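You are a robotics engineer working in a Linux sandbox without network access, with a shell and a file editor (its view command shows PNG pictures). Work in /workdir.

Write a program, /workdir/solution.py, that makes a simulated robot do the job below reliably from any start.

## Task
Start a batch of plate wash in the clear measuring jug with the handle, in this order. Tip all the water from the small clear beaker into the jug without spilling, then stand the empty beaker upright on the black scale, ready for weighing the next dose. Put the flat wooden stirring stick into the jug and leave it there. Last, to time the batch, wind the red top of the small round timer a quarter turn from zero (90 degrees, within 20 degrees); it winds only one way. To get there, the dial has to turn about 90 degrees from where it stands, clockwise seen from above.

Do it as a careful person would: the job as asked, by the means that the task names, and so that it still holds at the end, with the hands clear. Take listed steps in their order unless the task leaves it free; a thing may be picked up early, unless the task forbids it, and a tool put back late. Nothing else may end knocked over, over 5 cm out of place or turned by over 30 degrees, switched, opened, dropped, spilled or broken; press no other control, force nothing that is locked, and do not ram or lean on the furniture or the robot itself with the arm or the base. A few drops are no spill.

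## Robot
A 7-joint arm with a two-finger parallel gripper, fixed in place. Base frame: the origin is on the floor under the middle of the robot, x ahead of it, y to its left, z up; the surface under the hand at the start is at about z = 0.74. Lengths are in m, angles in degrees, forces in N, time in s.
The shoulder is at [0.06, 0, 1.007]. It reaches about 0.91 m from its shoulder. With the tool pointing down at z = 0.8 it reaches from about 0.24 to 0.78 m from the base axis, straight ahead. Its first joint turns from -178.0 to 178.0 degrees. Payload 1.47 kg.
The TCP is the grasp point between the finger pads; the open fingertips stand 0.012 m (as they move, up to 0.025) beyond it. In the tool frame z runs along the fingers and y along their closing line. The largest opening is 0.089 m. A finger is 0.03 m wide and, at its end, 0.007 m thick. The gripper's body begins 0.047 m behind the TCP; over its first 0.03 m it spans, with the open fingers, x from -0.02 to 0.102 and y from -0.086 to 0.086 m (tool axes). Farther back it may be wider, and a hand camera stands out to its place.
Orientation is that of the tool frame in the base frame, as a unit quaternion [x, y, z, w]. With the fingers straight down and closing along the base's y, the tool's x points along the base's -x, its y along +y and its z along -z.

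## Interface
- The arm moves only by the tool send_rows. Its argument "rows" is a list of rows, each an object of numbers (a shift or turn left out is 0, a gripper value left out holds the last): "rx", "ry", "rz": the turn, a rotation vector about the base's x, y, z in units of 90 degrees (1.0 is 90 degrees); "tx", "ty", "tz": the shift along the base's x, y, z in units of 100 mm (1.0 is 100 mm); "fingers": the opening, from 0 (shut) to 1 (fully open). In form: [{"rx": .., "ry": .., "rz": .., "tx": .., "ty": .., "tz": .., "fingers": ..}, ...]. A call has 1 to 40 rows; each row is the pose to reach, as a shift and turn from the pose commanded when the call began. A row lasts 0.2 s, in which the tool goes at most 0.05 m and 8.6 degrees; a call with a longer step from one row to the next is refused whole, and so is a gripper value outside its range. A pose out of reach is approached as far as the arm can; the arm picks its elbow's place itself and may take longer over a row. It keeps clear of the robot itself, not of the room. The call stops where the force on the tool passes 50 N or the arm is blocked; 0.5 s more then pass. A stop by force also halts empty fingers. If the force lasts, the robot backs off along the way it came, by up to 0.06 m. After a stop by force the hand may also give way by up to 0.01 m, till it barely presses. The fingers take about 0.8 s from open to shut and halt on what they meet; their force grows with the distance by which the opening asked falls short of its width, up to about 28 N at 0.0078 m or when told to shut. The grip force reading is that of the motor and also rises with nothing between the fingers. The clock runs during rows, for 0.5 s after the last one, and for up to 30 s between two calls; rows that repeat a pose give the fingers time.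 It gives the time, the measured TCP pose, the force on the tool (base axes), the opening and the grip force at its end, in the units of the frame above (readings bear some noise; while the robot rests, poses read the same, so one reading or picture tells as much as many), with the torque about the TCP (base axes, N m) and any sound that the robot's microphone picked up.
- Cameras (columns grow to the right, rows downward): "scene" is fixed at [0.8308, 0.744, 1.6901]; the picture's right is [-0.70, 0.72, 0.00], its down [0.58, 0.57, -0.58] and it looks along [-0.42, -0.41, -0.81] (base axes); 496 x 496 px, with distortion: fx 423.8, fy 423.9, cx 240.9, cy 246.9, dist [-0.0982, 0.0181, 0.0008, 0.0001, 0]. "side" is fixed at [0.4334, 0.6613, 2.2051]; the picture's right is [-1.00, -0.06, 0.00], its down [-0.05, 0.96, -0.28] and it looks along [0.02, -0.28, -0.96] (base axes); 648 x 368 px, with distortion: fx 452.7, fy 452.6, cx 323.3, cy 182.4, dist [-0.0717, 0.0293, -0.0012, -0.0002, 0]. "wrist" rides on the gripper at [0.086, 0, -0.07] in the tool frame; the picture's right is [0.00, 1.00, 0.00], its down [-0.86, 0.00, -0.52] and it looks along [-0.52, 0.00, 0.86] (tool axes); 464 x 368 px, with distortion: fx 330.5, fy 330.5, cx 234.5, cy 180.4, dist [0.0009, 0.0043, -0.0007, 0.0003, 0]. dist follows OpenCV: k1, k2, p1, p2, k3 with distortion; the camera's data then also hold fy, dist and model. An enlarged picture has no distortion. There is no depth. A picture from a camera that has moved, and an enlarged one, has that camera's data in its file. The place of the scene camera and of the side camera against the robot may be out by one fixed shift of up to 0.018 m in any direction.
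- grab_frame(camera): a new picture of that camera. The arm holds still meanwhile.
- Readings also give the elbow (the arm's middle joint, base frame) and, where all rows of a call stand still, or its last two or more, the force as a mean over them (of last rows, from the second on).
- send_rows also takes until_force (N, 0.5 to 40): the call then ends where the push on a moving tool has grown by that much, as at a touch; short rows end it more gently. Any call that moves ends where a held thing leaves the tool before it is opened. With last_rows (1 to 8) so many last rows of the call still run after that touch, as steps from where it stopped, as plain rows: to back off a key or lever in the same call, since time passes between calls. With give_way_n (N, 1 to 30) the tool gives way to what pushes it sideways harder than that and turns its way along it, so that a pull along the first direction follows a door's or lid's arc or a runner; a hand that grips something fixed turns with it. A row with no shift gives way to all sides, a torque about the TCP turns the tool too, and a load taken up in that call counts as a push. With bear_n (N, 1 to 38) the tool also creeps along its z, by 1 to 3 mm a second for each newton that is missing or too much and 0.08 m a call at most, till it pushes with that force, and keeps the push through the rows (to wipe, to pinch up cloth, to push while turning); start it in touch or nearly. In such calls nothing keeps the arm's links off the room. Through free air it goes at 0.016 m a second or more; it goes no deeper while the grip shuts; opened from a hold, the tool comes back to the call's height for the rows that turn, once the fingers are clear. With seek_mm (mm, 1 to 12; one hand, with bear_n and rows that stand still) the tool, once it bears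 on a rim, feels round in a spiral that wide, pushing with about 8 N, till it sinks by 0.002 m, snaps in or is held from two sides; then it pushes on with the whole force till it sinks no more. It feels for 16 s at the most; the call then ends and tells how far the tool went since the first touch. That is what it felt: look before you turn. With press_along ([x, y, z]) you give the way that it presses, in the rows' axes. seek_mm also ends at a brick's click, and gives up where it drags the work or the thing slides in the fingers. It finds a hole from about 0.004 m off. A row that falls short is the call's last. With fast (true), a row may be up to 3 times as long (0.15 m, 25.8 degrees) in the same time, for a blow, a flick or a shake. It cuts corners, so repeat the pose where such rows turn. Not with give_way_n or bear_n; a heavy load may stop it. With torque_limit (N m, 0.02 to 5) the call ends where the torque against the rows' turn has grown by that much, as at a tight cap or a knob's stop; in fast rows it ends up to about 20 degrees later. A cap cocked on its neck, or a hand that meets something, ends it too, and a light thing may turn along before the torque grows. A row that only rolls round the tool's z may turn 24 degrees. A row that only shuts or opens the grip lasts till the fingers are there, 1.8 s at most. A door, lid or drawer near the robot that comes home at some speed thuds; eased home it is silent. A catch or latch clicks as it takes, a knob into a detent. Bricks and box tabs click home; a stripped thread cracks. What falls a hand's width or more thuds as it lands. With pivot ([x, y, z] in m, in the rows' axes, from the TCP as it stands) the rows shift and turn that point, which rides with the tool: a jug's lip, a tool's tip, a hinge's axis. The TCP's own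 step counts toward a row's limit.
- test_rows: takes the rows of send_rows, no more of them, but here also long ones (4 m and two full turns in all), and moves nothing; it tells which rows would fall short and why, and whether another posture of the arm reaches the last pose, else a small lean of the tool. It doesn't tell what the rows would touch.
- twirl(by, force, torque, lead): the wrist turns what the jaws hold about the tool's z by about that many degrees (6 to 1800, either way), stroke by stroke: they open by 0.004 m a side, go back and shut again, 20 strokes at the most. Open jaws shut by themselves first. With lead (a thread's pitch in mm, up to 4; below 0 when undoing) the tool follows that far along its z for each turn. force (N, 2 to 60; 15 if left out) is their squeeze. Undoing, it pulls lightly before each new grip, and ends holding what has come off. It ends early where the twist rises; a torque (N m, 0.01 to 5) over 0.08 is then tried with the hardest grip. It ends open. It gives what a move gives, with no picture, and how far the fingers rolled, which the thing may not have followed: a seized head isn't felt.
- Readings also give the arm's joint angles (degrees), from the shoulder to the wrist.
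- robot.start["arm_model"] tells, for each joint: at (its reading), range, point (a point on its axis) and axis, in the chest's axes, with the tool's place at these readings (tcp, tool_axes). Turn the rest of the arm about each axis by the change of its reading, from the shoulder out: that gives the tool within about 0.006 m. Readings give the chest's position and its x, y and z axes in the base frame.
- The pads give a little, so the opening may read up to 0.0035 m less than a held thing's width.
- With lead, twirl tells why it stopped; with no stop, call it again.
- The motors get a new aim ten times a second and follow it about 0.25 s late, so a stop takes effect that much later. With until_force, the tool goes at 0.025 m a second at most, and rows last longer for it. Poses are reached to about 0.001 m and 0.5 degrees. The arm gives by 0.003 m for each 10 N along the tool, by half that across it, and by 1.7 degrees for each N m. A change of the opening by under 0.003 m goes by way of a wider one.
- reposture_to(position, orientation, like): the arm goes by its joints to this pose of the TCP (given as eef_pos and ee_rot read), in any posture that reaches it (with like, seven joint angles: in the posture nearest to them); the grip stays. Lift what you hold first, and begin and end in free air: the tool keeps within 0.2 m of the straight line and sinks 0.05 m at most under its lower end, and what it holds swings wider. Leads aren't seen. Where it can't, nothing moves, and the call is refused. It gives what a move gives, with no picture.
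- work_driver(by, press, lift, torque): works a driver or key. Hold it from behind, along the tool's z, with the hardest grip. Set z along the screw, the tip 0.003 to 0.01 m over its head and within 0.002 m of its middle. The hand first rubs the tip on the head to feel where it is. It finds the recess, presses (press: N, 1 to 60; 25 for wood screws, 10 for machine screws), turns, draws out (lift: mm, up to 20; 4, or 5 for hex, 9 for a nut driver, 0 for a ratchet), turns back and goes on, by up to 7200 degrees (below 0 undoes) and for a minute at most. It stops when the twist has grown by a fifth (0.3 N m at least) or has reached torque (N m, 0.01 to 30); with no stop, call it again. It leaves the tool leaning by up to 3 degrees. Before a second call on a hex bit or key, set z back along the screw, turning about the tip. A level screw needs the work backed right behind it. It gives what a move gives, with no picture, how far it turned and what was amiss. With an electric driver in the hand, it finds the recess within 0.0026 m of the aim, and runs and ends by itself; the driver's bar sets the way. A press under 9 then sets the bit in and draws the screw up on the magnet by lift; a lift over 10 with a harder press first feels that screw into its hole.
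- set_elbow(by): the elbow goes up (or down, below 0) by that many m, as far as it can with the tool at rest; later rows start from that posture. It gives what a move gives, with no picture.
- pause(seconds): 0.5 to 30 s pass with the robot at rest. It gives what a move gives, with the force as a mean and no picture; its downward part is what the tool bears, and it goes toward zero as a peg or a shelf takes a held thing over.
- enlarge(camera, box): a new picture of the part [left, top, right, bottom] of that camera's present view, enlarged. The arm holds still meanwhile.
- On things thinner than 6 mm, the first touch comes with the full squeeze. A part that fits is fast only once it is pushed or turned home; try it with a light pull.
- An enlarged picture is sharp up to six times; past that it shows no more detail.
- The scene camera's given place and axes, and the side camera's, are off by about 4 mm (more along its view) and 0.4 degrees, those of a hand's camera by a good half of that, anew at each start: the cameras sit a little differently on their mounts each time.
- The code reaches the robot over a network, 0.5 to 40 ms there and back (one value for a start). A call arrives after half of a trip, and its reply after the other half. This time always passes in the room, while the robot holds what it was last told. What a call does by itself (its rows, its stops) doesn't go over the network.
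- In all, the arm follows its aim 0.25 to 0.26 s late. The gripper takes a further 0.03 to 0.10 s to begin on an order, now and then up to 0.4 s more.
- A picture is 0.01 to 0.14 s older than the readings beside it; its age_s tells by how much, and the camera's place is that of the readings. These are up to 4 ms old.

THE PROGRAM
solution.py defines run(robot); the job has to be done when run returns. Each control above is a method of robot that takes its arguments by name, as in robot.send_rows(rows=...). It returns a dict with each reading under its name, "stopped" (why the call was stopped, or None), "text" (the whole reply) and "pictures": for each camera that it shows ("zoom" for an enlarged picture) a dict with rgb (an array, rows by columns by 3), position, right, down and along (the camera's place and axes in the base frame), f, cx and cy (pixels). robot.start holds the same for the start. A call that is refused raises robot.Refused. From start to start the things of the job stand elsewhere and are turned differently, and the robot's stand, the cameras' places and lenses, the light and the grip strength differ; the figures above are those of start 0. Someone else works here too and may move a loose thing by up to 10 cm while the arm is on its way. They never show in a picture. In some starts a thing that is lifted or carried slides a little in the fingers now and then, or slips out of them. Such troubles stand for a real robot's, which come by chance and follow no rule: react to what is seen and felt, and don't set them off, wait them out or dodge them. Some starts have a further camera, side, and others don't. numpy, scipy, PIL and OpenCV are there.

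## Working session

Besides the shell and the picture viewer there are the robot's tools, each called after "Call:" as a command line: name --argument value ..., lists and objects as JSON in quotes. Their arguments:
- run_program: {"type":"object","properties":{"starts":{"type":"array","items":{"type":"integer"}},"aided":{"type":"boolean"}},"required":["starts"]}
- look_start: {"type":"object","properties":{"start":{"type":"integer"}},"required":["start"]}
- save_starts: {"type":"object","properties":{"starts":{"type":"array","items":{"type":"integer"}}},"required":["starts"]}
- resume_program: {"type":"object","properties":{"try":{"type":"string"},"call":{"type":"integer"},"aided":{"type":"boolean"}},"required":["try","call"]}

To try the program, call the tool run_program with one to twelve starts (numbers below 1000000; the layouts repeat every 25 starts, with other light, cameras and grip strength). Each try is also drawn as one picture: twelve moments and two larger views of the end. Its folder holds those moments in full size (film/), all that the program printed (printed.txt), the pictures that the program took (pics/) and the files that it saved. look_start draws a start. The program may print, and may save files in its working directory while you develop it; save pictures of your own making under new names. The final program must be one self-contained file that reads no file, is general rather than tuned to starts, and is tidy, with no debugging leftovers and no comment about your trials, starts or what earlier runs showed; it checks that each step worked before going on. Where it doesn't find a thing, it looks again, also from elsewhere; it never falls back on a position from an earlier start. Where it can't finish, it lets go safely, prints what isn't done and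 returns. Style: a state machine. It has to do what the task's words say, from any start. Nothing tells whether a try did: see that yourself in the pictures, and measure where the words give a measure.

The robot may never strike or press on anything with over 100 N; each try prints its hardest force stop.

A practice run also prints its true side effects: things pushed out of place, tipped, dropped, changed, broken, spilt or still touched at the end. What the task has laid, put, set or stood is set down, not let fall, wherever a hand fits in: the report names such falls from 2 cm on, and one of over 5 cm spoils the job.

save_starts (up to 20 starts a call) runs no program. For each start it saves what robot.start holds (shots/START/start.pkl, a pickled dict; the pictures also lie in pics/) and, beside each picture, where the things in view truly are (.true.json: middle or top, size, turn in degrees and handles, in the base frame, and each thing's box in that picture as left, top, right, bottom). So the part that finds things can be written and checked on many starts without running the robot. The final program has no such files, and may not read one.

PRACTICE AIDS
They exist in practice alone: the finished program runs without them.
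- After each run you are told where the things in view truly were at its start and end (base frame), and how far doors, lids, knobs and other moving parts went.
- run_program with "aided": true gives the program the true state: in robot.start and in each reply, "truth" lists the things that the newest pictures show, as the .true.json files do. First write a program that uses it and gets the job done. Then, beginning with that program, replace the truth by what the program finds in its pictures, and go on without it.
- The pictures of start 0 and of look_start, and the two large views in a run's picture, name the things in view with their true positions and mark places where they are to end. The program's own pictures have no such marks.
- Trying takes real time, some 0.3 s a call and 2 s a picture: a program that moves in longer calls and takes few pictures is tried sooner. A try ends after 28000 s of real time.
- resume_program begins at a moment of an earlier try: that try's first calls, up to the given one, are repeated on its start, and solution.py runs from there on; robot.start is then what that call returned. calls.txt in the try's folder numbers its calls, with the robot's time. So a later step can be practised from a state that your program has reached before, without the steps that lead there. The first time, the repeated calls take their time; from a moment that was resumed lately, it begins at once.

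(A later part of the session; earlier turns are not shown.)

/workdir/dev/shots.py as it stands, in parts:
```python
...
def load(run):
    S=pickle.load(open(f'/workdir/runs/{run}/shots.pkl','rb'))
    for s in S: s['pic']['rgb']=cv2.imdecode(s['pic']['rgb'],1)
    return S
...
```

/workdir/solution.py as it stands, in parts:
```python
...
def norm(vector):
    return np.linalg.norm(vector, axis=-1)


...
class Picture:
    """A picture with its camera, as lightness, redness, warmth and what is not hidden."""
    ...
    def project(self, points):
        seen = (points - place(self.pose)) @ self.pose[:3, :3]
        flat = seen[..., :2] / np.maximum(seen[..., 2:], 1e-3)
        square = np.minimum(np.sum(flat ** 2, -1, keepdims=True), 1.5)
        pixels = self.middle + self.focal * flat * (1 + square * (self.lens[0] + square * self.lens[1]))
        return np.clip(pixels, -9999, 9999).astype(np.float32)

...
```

Call:
run_program --starts '[1024,1025,1026,1027,1028,1029,1030,1031,1032,1033,1034,1035]'

```text
start 1024: the program ran to its end; ended at 263 s after 116 calls; force stops 0; side effects: none; picture: runs/035_start1024/film.png
truly, at the start (base frame, m): lab beaker middle [0.466, 0.073, 0.787], turned -149.0 degrees; measuring jug middle [0.602, 0.359, 0.812], turned 173.0 degrees; bench scale pan top [0.749, -0.05, 0.758], turned -90.0 degrees; stirring stick middle [0.659, 0.214, 0.742], turned -165.0 degrees; dial middle [0.476, -0.08, 0.788], turned to 0.0 degrees (shut 0.0, open 355.0); timer middle [0.476, -0.08, 0.757], turned -173.0 degrees
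truly, at the end (base frame, m): lab beaker middle [0.748, -0.049, 0.805], turned 162.0 degrees; measuring jug middle [0.602, 0.359, 0.812], turned 173.0 degrees; bench scale pan top [0.749, -0.05, 0.758], turned -90.0 degrees; stirring stick middle [0.625, 0.383, 0.848], turned 71.0 degrees; dial middle [0.476, -0.08, 0.788], turned to 91.1 degrees (shut 0.0, open 355.0); timer middle [0.476, -0.08, 0.757], turned -173.0 degrees; bench scale tare button middle [0.645, -0.105, 0.759], slid to -0.0 (shut 0.0, open 0.002); bench scale middle [0.731, -0.05, 0.749], turned -90.0 degrees
truly, parts that move: dial turns from 0 (shut) to 355 (open) degrees: 0 at the start, 0 to 91.9 on the way, 91.1 at the end; bench scale tare button slides from 0 (shut) to 2 (open) mm: -0 at the start, -0 to -0 on the way, -0 at the end; plate cleaner flip lid turns from 0 (shut) to 140 (open) degrees: 125 at the start, 125 to 125 on the way, 125 at the end
The job is done.

start 1025: the program ran to its end; ended at 258 s after 117 calls; force stops 0; side effects: none; picture: runs/035_start1025/film.png
truly, at the start (base frame, m): lab beaker middle [0.588, 0.216, 0.787], turned 56.0 degrees; measuring jug middle [0.393, 0.672, 0.812], turned -179.0 degrees; bench scale pan top [0.718, 0.368, 0.758], turned -45.0 degrees; stirring stick middle [0.509, 0.358, 0.742], turned -136.0 degrees; dial middle [0.647, 0.005, 0.788], turned to 0.0 degrees (shut 0.0, open 355.0)
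truly, at the end (base frame, m): lab beaker middle [0.718, 0.369, 0.805], turned 141.0 degrees; measuring jug middle [0.393, 0.671, 0.812], turned -179.0 degrees; bench scale pan top [0.718, 0.368, 0.758], turned -45.0 degrees; stirring stick middle [0.389, 0.652, 0.857], turned -138.0 degrees; dial middle [0.65, 0.005, 0.788], turned to 87.7 degrees (shut 0.0, open 355.0); timer middle [0.65, 0.005, 0.757], turned 18.0 degrees; bench scale tare button middle [0.683, 0.256, 0.759], slid to -0.0 (shut 0.0, open 0.002); bench scale middle [0.705, 0.356, 0.749], turned -45.0 degrees
truly, parts that move: dial turns from 0 (shut) to 355 (open) degrees: 0 at the start, 0 to 88.7 on the way, 87.7 at the end; bench scale tare button slides from 0 (shut) to 2 (open) mm: -0 at the start, -0 to -0 on the way, -0 at the end; plate cleaner flip lid turns from 0 (shut) to 140 (open) degrees: 125 at the start, 125 to 125 on the way, 125 at the end
The job is done.

start 1026: the program ran to its end; ended at 252 s after 114 calls; force stops 0; side effects: none; picture: runs/035_start1026/film.png
truly, at the start (base frame, m): lab beaker middle [0.505, 0.009, 0.787], turned 110.0 degrees; measuring jug middle [0.723, 0.421, 0.812], turned -8.0 degrees; bench scale pan top [0.768, 0.02, 0.758], turned -90.0 degrees; stirring stick middle [0.493, 0.238, 0.742], turned 27.0 degrees; dial middle [0.744, -0.14, 0.788], turned to 0.0 degrees (shut 0.0, open 355.0)
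truly, at the end (base frame, m): lab beaker middle [0.768, 0.02, 0.805], turned 154.0 degrees; measuring jug middle [0.723, 0.421, 0.812], turned -8.0 degrees; bench scale pan top [0.768, 0.02, 0.758], turned -90.0 degrees; stirring stick middle [0.73, 0.438, 0.849], turned 34.0 degrees; dial middle [0.746, -0.141, 0.788], turned to 90.2 degrees (shut 0.0, open 355.0); timer middle [0.746, -0.141, 0.757], turned -83.0 degrees; bench scale tare button middle [0.664, -0.035, 0.759], slid to -0.0 (shut 0.0, open 0.002); plate cleaner cap middle [0.97, -0.23, 0.971], turned -75.0 degrees; bench scale middle [0.75, 0.02, 0.749], turned -90.0 degrees; plate cleaner flip lid middle [0.999, -0.222, 0.994], turned to 125.0 degrees (shut 0.0, open 140.0); plate cleaner bottle middle [0.97, -0.23, 0.858], turned -75.0 degrees
truly, parts that move: dial turns from 0 (shut) to 355 (open) degrees: 0 at the start, 0 to 90.9 on the way, 90.2 at the end; plate cleaner flip lid turns from 0 (shut) to 140 (open) degrees: 125 at the start, 125 to 125 on the way, 125 at the end; bench scale tare button slides from 0 (shut) to 2 (open) mm: -0 at the start, -0 to -0 on the way, -0 at the end
The job is done.

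start 1027: the program ran to its end; ended at 341 s after 160 calls; force stops 0; side effects: none; picture: runs/035_start1027/film.png
truly, at the start (base frame, m): lab beaker middle [0.525, 0.022, 0.787], turned -14.0 degrees; measuring jug middle [0.803, 0.302, 0.812], turned -43.0 degrees; bench scale pan top [0.721, 0.0, 0.758], turned -90.0 degrees; stirring stick middle [0.419, 0.196, 0.742], turned 76.0 degrees; dial middle [0.439, -0.28, 0.788], turned to 0.0 degrees (shut 0.0, open 355.0)
truly, at the end (base frame, m): lab beaker middle [0.722, 0.0, 0.805], turned -110.0 degrees; measuring jug middle [0.803, 0.302, 0.812], turned -43.0 degrees; bench scale pan top [0.721, 0.0, 0.758], turned -90.0 degrees; stirring stick middle [0.818, 0.32, 0.849], turned 20.0 degrees; dial middle [0.44, -0.282, 0.788], turned to 87.5 degrees (shut 0.0, open 355.0); timer middle [0.44, -0.282, 0.757], turned 127.0 degrees; bench scale tare button middle [0.617, -0.055, 0.759], slid to -0.0 (shut 0.0, open 0.002)
truly, parts that move: dial turns from 0 (shut) to 355 (open) degrees: 0 at the start, 0 to 88.4 on the way, 87.5 at the end; plate cleaner flip lid turns from 0 (shut) to 140 (open) degrees: 125 at the start, 125 to 125 on the way, 125 at the end; bench scale tare button slides from 0 (shut) to 2 (open) mm: -0 at the start, -0 to -0 on the way, -0 at the end
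take_stick: a move ended early (stopped in row 8: the held thing left the tool; the commanded pose is now the measured one)
take_stick: the stick has moved
The job is done.

start 1028: the program ran to its end; ended at 300 s after 140 calls; force stops 0; side effects: none; picture: runs/035_start1028/film.png
truly, at the start (base frame, m): lab beaker middle [0.824, 0.142, 0.787], turned 121.0 degrees; measuring jug middle [0.69, 0.325, 0.812], turned 15.0 degrees; bench scale pan top [0.844, -0.05, 0.758], turned -90.0 degrees; stirring stick middle [0.407, 0.068, 0.742], turned -116.0 degrees; dial middle [0.654, 0.083, 0.788], turned to 0.0 degrees (shut 0.0, open 355.0)
truly, at the end (base frame, m): lab beaker middle [0.846, -0.049, 0.805], turned 132.0 degrees; measuring jug middle [0.69, 0.325, 0.812], turned 15.0 degrees; bench scale pan top [0.844, -0.05, 0.758], turned -90.0 degrees; stirring stick middle [0.685, 0.347, 0.848], turned -109.0 degrees; dial middle [0.655, 0.084, 0.788], turned to 89.2 degrees (shut 0.0, open 355.0); timer middle [0.655, 0.084, 0.757], turned -140.0 degrees; bench scale tare button middle [0.74, -0.105, 0.759], slid to -0.0 (shut 0.0, open 0.002); bench scale middle [0.826, -0.05, 0.749], turned -90.0 degrees
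truly, parts that move: dial turns from 0 (shut) to 355 (open) degrees: 0 at the start, 0 to 90 on the way, 89.2 at the end; bench scale tare button slides from 0 (shut) to 2 (open) mm: -0 at the start, -0 to -0 on the way, -0 at the end
take_stick: a move ended early (stopped in row 11: the held thing left the tool; the commanded pose is now the measured one)
The job is done.

start 1029: the program ran to its end; ended at 255 s after 114 calls; force stops 0; side effects: none; picture: runs/035_start1029/film.png
truly, at the start (base frame, m): lab beaker middle [0.522, 0.105, 0.787], turned -166.0 degrees; measuring jug middle [0.575, 0.281, 0.812], turned 143.0 degrees; bench scale pan top [0.678, -0.05, 0.758], turned -90.0 degrees; stirring stick middle [0.415, -0.005, 0.742], turned -73.0 degrees; dial middle [0.446, -0.28, 0.788], turned to 0.0 degrees (shut 0.0, open 355.0)
truly, at the end (base frame, m): lab beaker middle [0.682, -0.052, 0.805], turned 120.0 degrees; measuring jug middle [0.575, 0.281, 0.812], turned 143.0 degrees; bench scale pan top [0.678, -0.05, 0.758], turned -90.0 degrees; stirring stick middle [0.614, 0.276, 0.849], turned 10.0 degrees; dial middle [0.447, -0.282, 0.788], turned to 90.6 degrees (shut 0.0, open 355.0); timer middle [0.447, -0.282, 0.757], turned -55.0 degrees; bench scale tare button middle [0.574, -0.105, 0.759], slid to -0.0 (shut 0.0, open 0.002); bench scale middle [0.66, -0.05, 0.749], turned -90.0 degrees; plate cleaner cap middle [0.88, -0.3, 0.971], turned -75.0 degrees
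truly, parts that move: dial turns from 0 (shut) to 355 (open) degrees: 0 at the start, 0 to 91.4 on the way, 90.6 at the end; plate cleaner flip lid turns from 0 (shut) to 140 (open) degrees: 125 at the start, 125 to 125 on the way, 125 at the end; bench scale tare button slides from 0 (shut) to 2 (open) mm: -0 at the start, -0 to -0 on the way, -0 at the end
The job is done.

start 1030: the program ran to its end; ended at 264 s after 119 calls; force stops 0; side effects: none; picture: runs/035_start1030/film.png
truly, at the start (base frame, m): lab beaker middle [0.43, 0.008, 0.787], turned 98.0 degrees; measuring jug middle [0.603, 0.232, 0.812], turned -73.0 degrees; bench scale pan top [0.62, 0.0, 0.758], turned -90.0 degrees; stirring stick middle [0.408, 0.298, 0.742], turned 63.0 degrees; dial middle [0.373, -0.243, 0.788], turned to 0.0 degrees (shut 0.0, open 355.0)
truly, at the end (base frame, m): lab beaker middle [0.618, -0.002, 0.805], turned -43.0 degrees; measuring jug middle [0.603, 0.232, 0.812], turned -73.0 degrees; bench scale pan top [0.62, 0.0, 0.758], turned -90.0 degrees; stirring stick middle [0.611, 0.27, 0.849], turned 63.0 degrees; dial middle [0.374, -0.243, 0.788], turned to 90.2 degrees (shut 0.0, open 355.0); timer middle [0.374, -0.243, 0.757], turned -50.0 degrees; bench scale tare button middle [0.516, -0.055, 0.759], slid to -0.0 (shut 0.0, open 0.002); bench scale middle [0.602, 0.0, 0.749], turned -90.0 degrees; plate cleaner cap middle [0.822, -0.25, 0.971], turned -75.0 degrees
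truly, parts that move: dial turns from 0 (shut) to 355 (open) degrees: 0 at the start, 0 to 91.2 on the way, 90.2 at the end; plate cleaner flip lid turns from 0 (shut) to 140 (open) degrees: 125 at the start, 125 to 125 on the way, 125 at the end; bench scale tare button slides from 0 (shut) to 2 (open) mm: -0 at the start, -0 to -0 on the way, -0 at the end
The job is done.

start 1031: the program ran to its end; ended at 254 s after 114 calls; force stops 0; side effects: none; picture: runs/035_start1031/film.png
truly, at the start (base frame, m): lab beaker middle [0.496, 0.231, 0.787], turned -165.0 degrees; measuring jug middle [0.728, 0.471, 0.812], turned 105.0 degrees; bench scale pan top [0.818, 0.123, 0.758], turned -90.0 degrees; stirring stick middle [0.498, 0.427, 0.742], turned 124.0 degrees; dial middle [0.645, -0.143, 0.788], turned to 0.0 degrees (shut 0.0, open 355.0)
truly, at the end (base frame, m): lab beaker middle [0.818, 0.126, 0.805], turned -108.0 degrees; measuring jug middle [0.728, 0.471, 0.812], turned 105.0 degrees; bench scale pan top [0.818, 0.123, 0.758], turned -90.0 degrees; stirring stick middle [0.754, 0.473, 0.849], turned 36.0 degrees; dial middle [0.648, -0.144, 0.788], turned to 87.6 degrees (shut 0.0, open 355.0); timer middle [0.648, -0.144, 0.757], turned -81.0 degrees; bench scale tare button middle [0.714, 0.068, 0.759], slid to -0.0 (shut 0.0, open 0.002); plate cleaner cap middle [1.02, -0.127, 0.971], turned -75.0 degrees; bench scale middle [0.8, 0.123, 0.749], turned -90.0 degrees; plate cleaner flip lid middle [1.049, -0.12, 0.994], turned to 125.0 degrees (shut 0.0, open 140.0); plate cleaner bottle middle [1.02, -0.127, 0.858], turned -75.0 degrees
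truly, parts that move: dial turns from 0 (shut) to 355 (open) degrees: 0 at the start, 0 to 88.5 on the way, 87.6 at the end; bench scale tare button slides from 0 (shut) to 2 (open) mm: -0 at the start, -0 to -0 on the way, -0 at the end; plate cleaner flip lid turns from 0 (shut) to 140 (open) degrees: 125 at the start, 125 to 125 on the way, 125 at the end
The job is done.

start 1032: the program ran to its end; ended at 310 s after 143 calls; force stops 0; side effects: none; picture: runs/035_start1032/film.png
truly, at the start (base frame, m): lab beaker middle [0.498, 0.143, 0.787], turned 80.0 degrees; measuring jug middle [0.77, 0.462, 0.812], turned 112.0 degrees; bench scale pan top [0.687, 0.0, 0.758], turned -90.0 degrees; stirring stick middle [0.575, 0.412, 0.742], turned 85.0 degrees; dial middle [0.392, -0.074, 0.788], turned to 0.0 degrees (shut 0.0, open 355.0)
truly, at the end (base frame, m): lab beaker middle [0.686, 0.0, 0.805], turned 102.0 degrees; measuring jug middle [0.77, 0.462, 0.812], turned 112.0 degrees; bench scale pan top [0.687, 0.0, 0.758], turned -90.0 degrees; stirring stick middle [0.763, 0.424, 0.857], turned 74.0 degrees; dial middle [0.393, -0.074, 0.788], turned to 89.6 degrees (shut 0.0, open 355.0); timer middle [0.393, -0.074, 0.757], turned 87.0 degrees; bench scale tare button middle [0.583, -0.055, 0.759], slid to -0.0 (shut 0.0, open 0.002); bench scale middle [0.669, 0.0, 0.749], turned -90.0 degrees
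truly, parts that move: dial turns from 0 (shut) to 355 (open) degrees: 0 at the start, 0 to 90.3 on the way, 89.6 at the end; plate cleaner flip lid turns from 0 (shut) to 140 (open) degrees: 125 at the start, 125 to 125 on the way, 125 at the end; bench scale tare button slides from 0 (shut) to 2 (open) mm: -0 at the start, -0 to -0 on the way, -0 at the end
take_stick: a move ended early (stopped in row 10: the held thing left the tool; the commanded pose is now the measured one)
The job is done.

start 1033: the program ran to its end; ended at 254 s after 117 calls; force stops 0; side effects: none; picture: runs/035_start1033/film.png
truly, at the start (base frame, m): lab beaker middle [0.585, 0.045, 0.787], turned -120.0 degrees; measuring jug middle [0.914, 0.202, 0.812], turned 152.0 degrees; bench scale pan top [0.768, -0.109, 0.758], turned -90.0 degrees; stirring stick middle [0.41, 0.31, 0.742], turned -46.0 degrees; dial middle [0.649, -0.33, 0.788], turned to 0.0 degrees (shut 0.0, open 355.0)
truly, at the end (base frame, m): lab beaker middle [0.767, -0.107, 0.805], turned -62.0 degrees; measuring jug middle [0.914, 0.202, 0.812], turned 152.0 degrees; bench scale pan top [0.768, -0.109, 0.758], turned -90.0 degrees; stirring stick middle [0.916, 0.22, 0.848], turned -65.0 degrees; dial middle [0.651, -0.331, 0.788], turned to 90.0 degrees (shut 0.0, open 355.0); timer middle [0.651, -0.331, 0.757], turned -13.0 degrees; bench scale tare button middle [0.664, -0.164, 0.759], slid to -0.0 (shut 0.0, open 0.002); plate cleaner cap middle [0.97, -0.359, 0.971], turned -75.0 degrees; bench scale middle [0.75, -0.109, 0.749], turned -90.0 degrees; plate cleaner flip lid middle [0.999, -0.351, 0.994], turned to 125.0 degrees (shut 0.0, open 140.0); plate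 cleaner bottle middle [0.97, -0.359, 0.858], turned -75.0 degrees; large printing plate middle [0.856, -0.575, 0.74], turned -90.0 degrees
truly, parts that move: dial turns from 0 (shut) to 355 (open) degrees: 0 at the start, 0 to 90.6 on the way, 90 at the end; bench scale tare button slides from 0 (shut) to 2 (open) mm: -0 at the start, -0 to -0 on the way, -0 at the end; plate cleaner flip lid turns from 0 (shut) to 140 (open) degrees: 125 at the start, 125 to 125 on the way, 125 at the end
The job is done.

start 1034: the program ran to its end; ended at 250 s after 114 calls; force stops 0; side effects: none; picture: runs/035_start1034/film.png
truly, at the start (base frame, m): lab beaker middle [0.527, -0.026, 0.787], turned 3.0 degrees; measuring jug middle [0.67, 0.367, 0.812], turned 14.0 degrees; bench scale pan top [0.768, 0.118, 0.758], turned -90.0 degrees; stirring stick middle [0.406, 0.311, 0.742], turned -29.0 degrees; dial middle [0.387, 0.122, 0.788], turned to 0.0 degrees (shut 0.0, open 355.0)
truly, at the end (base frame, m): lab beaker middle [0.77, 0.118, 0.805], turned 124.0 degrees; measuring jug middle [0.67, 0.367, 0.812], turned 14.0 degrees; bench scale pan top [0.768, 0.118, 0.758], turned -90.0 degrees; stirring stick middle [0.683, 0.36, 0.849], turned -7.0 degrees; dial middle [0.388, 0.123, 0.788], turned to 91.0 degrees (shut 0.0, open 355.0); timer middle [0.388, 0.123, 0.757], turned 98.0 degrees; bench scale tare button middle [0.664, 0.063, 0.759], slid to -0.0 (shut 0.0, open 0.002); bench scale middle [0.75, 0.118, 0.749], turned -90.0 degrees
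truly, parts that move: dial turns from 0 (shut) to 355 (open) degrees: 0 at the start, 0 to 91.6 on the way, 91 at the end; bench scale tare button slides from 0 (shut) to 2 (open) mm: -0 at the start, -0 to -0 on the way, -0 at the end
The job is done.

start 1035: the program ran to its end; ended at 258 s after 114 calls; force stops 0; side effects: none; picture: runs/035_start1035/film.png
truly, at the start (base frame, m): lab beaker middle [0.147, 0.488, 0.787], turned 89.0 degrees; measuring jug middle [0.281, 0.6, 0.812], turned -133.0 degrees; bench scale pan top [0.554, 0.532, 0.758], turned -45.0 degrees; stirring stick middle [0.2, 0.763, 0.742], turned -133.0 degrees; dial middle [0.311, 0.228, 0.788], turned to 0.0 degrees (shut 0.0, open 355.0)
truly, at the end (base frame, m): lab beaker middle [0.556, 0.532, 0.805], turned 162.0 degrees; measuring jug middle [0.281, 0.6, 0.812], turned -133.0 degrees; bench scale pan top [0.554, 0.532, 0.758], turned -45.0 degrees; stirring stick middle [0.293, 0.638, 0.849], turned 91.0 degrees; dial middle [0.312, 0.228, 0.788], turned to 90.7 degrees (shut 0.0, open 355.0); timer middle [0.312, 0.228, 0.757], turned -136.0 degrees; bench scale tare button middle [0.52, 0.419, 0.759], slid to -0.0 (shut 0.0, open 0.002); bench scale middle [0.542, 0.519, 0.749], turned -45.0 degrees
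truly, parts that move: dial turns from 0 (shut) to 355 (open) degrees: 0 at the start, 0 to 91.9 on the way, 90.7 at the end; bench scale tare button slides from 0 (shut) to 2 (open) mm: -0 at the start, -0 to -0 on the way, -0 at the end; plate cleaner flip lid turns from 0 (shut) to 140 (open) degrees: 125 at the start, 125 to 125 on the way, 125 at the end
The job is done.
```

```bash
cd /workdir && export OPENBLAS_NUM_THREADS=1 && cat > dev/ends.py <<'EOF'
import sys,glob,json,cv2,numpy as np,re
sys.path.insert(0,'.')
from solution import Picture
jug={1012:(.567,.607),1013:(.501,.408),1014:(.749,.125),1015:(.744,.327),1016:(.642,.271),1017:(.495,.698),1018:(.682,.341),1019:(.916,.26),1020:(.401,.619),1021:(.787,.435),1022:(.757,.398),1023:(.603,.355),
1024:(.602,.359),1025:(.393,.671),1026:(.723,.421),1027:(.803,.302),1028:(.69,.325),1029:(.575,.281),1030:(.603,.232),1031:(.728,.471),1032:(.77,.462),1033:(.914,.202),1034:(.67,.367),1035:(.281,.6)}
bk={1012:(.728,.299),1013:(.738,0),1014:(.786,-.05),1015:(.818,.042),1016:(.614,.048),1017:(.745,.463),1018:(.619,.002),1019:(.826,-.003),1020:(.678,.409),1021:(.833,-.002),1022:(.821,.04),1023:(.768,.072),
1024:(.748,-.049),1025:(.718,.369),1026:(.768,.02),1027:(.722,0),1028:(.846,-.049),1029:(.682,-.052),1030:(.618,-.002),1031:(.818,.126),1032:(.686,0),1033:(.767,-.107),1034:(.77,.118),1035:(.556,.532)}
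def crop(d,xy,half):
    best=None
    for j in sorted(glob.glob(d+'/pics/*_wrist.json')):
        c=json.load(open(j)); c['rgb']=cv2.imread(j[:-5]+'.png')
        P=np.array([*xy,.81]); v=P-c['position']
        if c['position'][2]>1.05 and v@c['along']/np.linalg.norm(v)>.96 and np.linalg.norm(v)<.45: best=c,P
    c,P=best; u,v=Picture(c,np.zeros(3)).project(P)
    return cv2.resize(cv2.getRectSubPix(c['rgb'],(2*half,2*half),(float(u),float(v))),(200,200),interpolation=cv2.INTER_CUBIC)
tiles=[]
for n in jug:
    d=glob.glob('runs/03[45]_start%d'%n)[0]
    t=np.hstack([crop(d,jug[n],115),crop(d,bk[n],65)]); cv2.putText(t,str(n),(4,16),0,.55,(0,255,255),1); tiles.append(t)
cv2.imwrite('dev/m.png',np.vstack([np.hstack(tiles[i:i+4]) for i in range(0,24,4)]))
EOF
python dev/ends.py
```

```text
(no output)
```

View /workdir/dev/m.png

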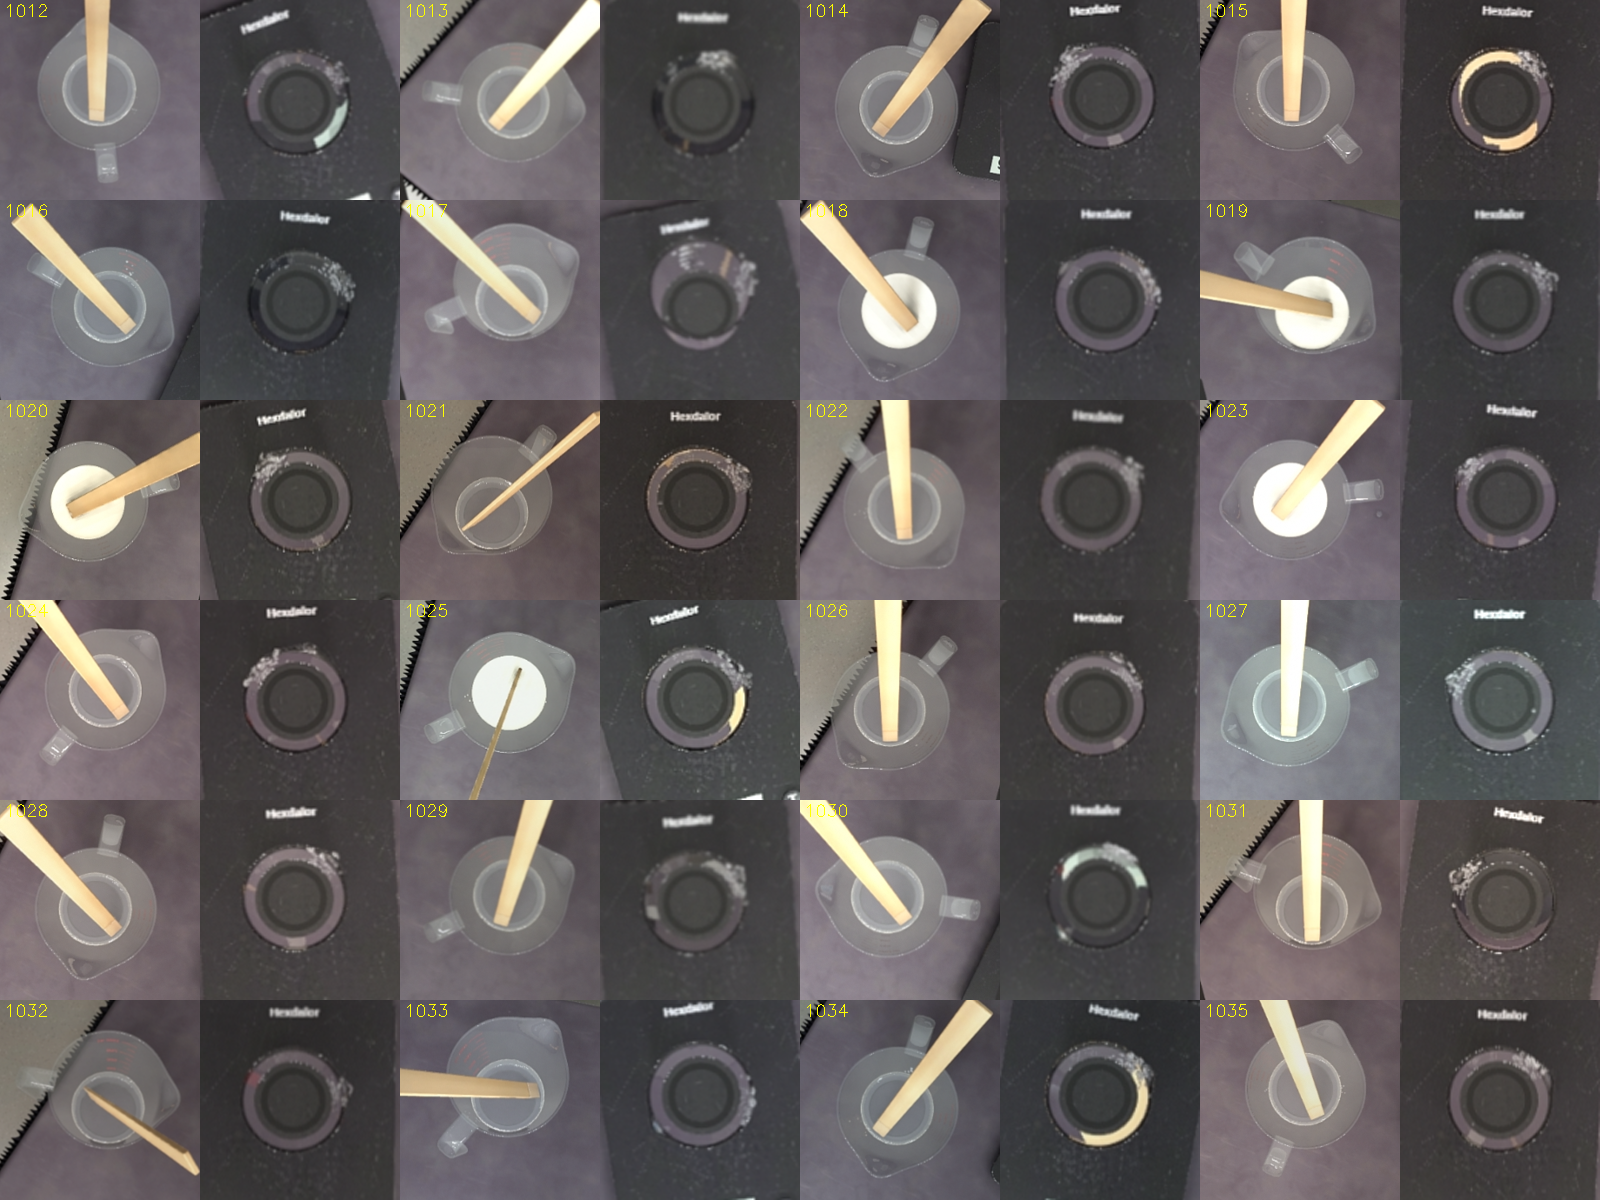

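```bash
cd /workdir && export OPENBLAS_NUM_THREADS=1 && cat > dev/ends2.py <<'EOF'
import sys,glob,json,cv2,numpy as np,re
sys.path.insert(0,'.')
from solution import Picture
jug={1018:(.682,.341),1019:(.916,.26),1020:(.401,.619),1023:(.603,.355),1025:(.393,.671),1024:(.602,.359)}
rows=[]
for n,xy in jug.items():
    d=glob.glob('runs/03[45]_start%d'%n)[0]; P=np.array([*xy,.80])
    zs=[];ws=[]
    for j in sorted(glob.glob(d+'/pics/*.json')):
        if 'true' in j: continue
        c=json.load(open(j)); c['rgb']=cv2.imread(j[:-5]+'.png'); v=P-c['position']; r=np.linalg.norm(v)
        pic=Picture(c,np.zeros(3)); u,w=pic.project(P); h=int(.1*c['f']/r)
        H,W=c['rgb'].shape[:2]
        if not(.25*W<u<.75*W and .2*H<w<.8*H) or v@c['along']<0: continue
        t=cv2.resize(cv2.getRectSubPix(c['rgb'],(2*h,2*h),(float(u),float(w))),(260,260),interpolation=cv2.INTER_CUBIC)
        cv2.putText(t,'%d %s'%(n,j.split('/')[-1][:-5]),(4,16),0,.5,(0,255,255),1)
        if 'zoom' in j: zs.append(t)
        elif 'wrist' in j and c['position'][2]>1.05 and r<.46: ws.append(t)
    rows.append(np.hstack([ws[0],ws[-1],zs[0],zs[-2],zs[-1]]))
cv2.imwrite('dev/m.png',np.vstack(rows))
EOF
python dev/ends2.py
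```

```text
(no output)
```

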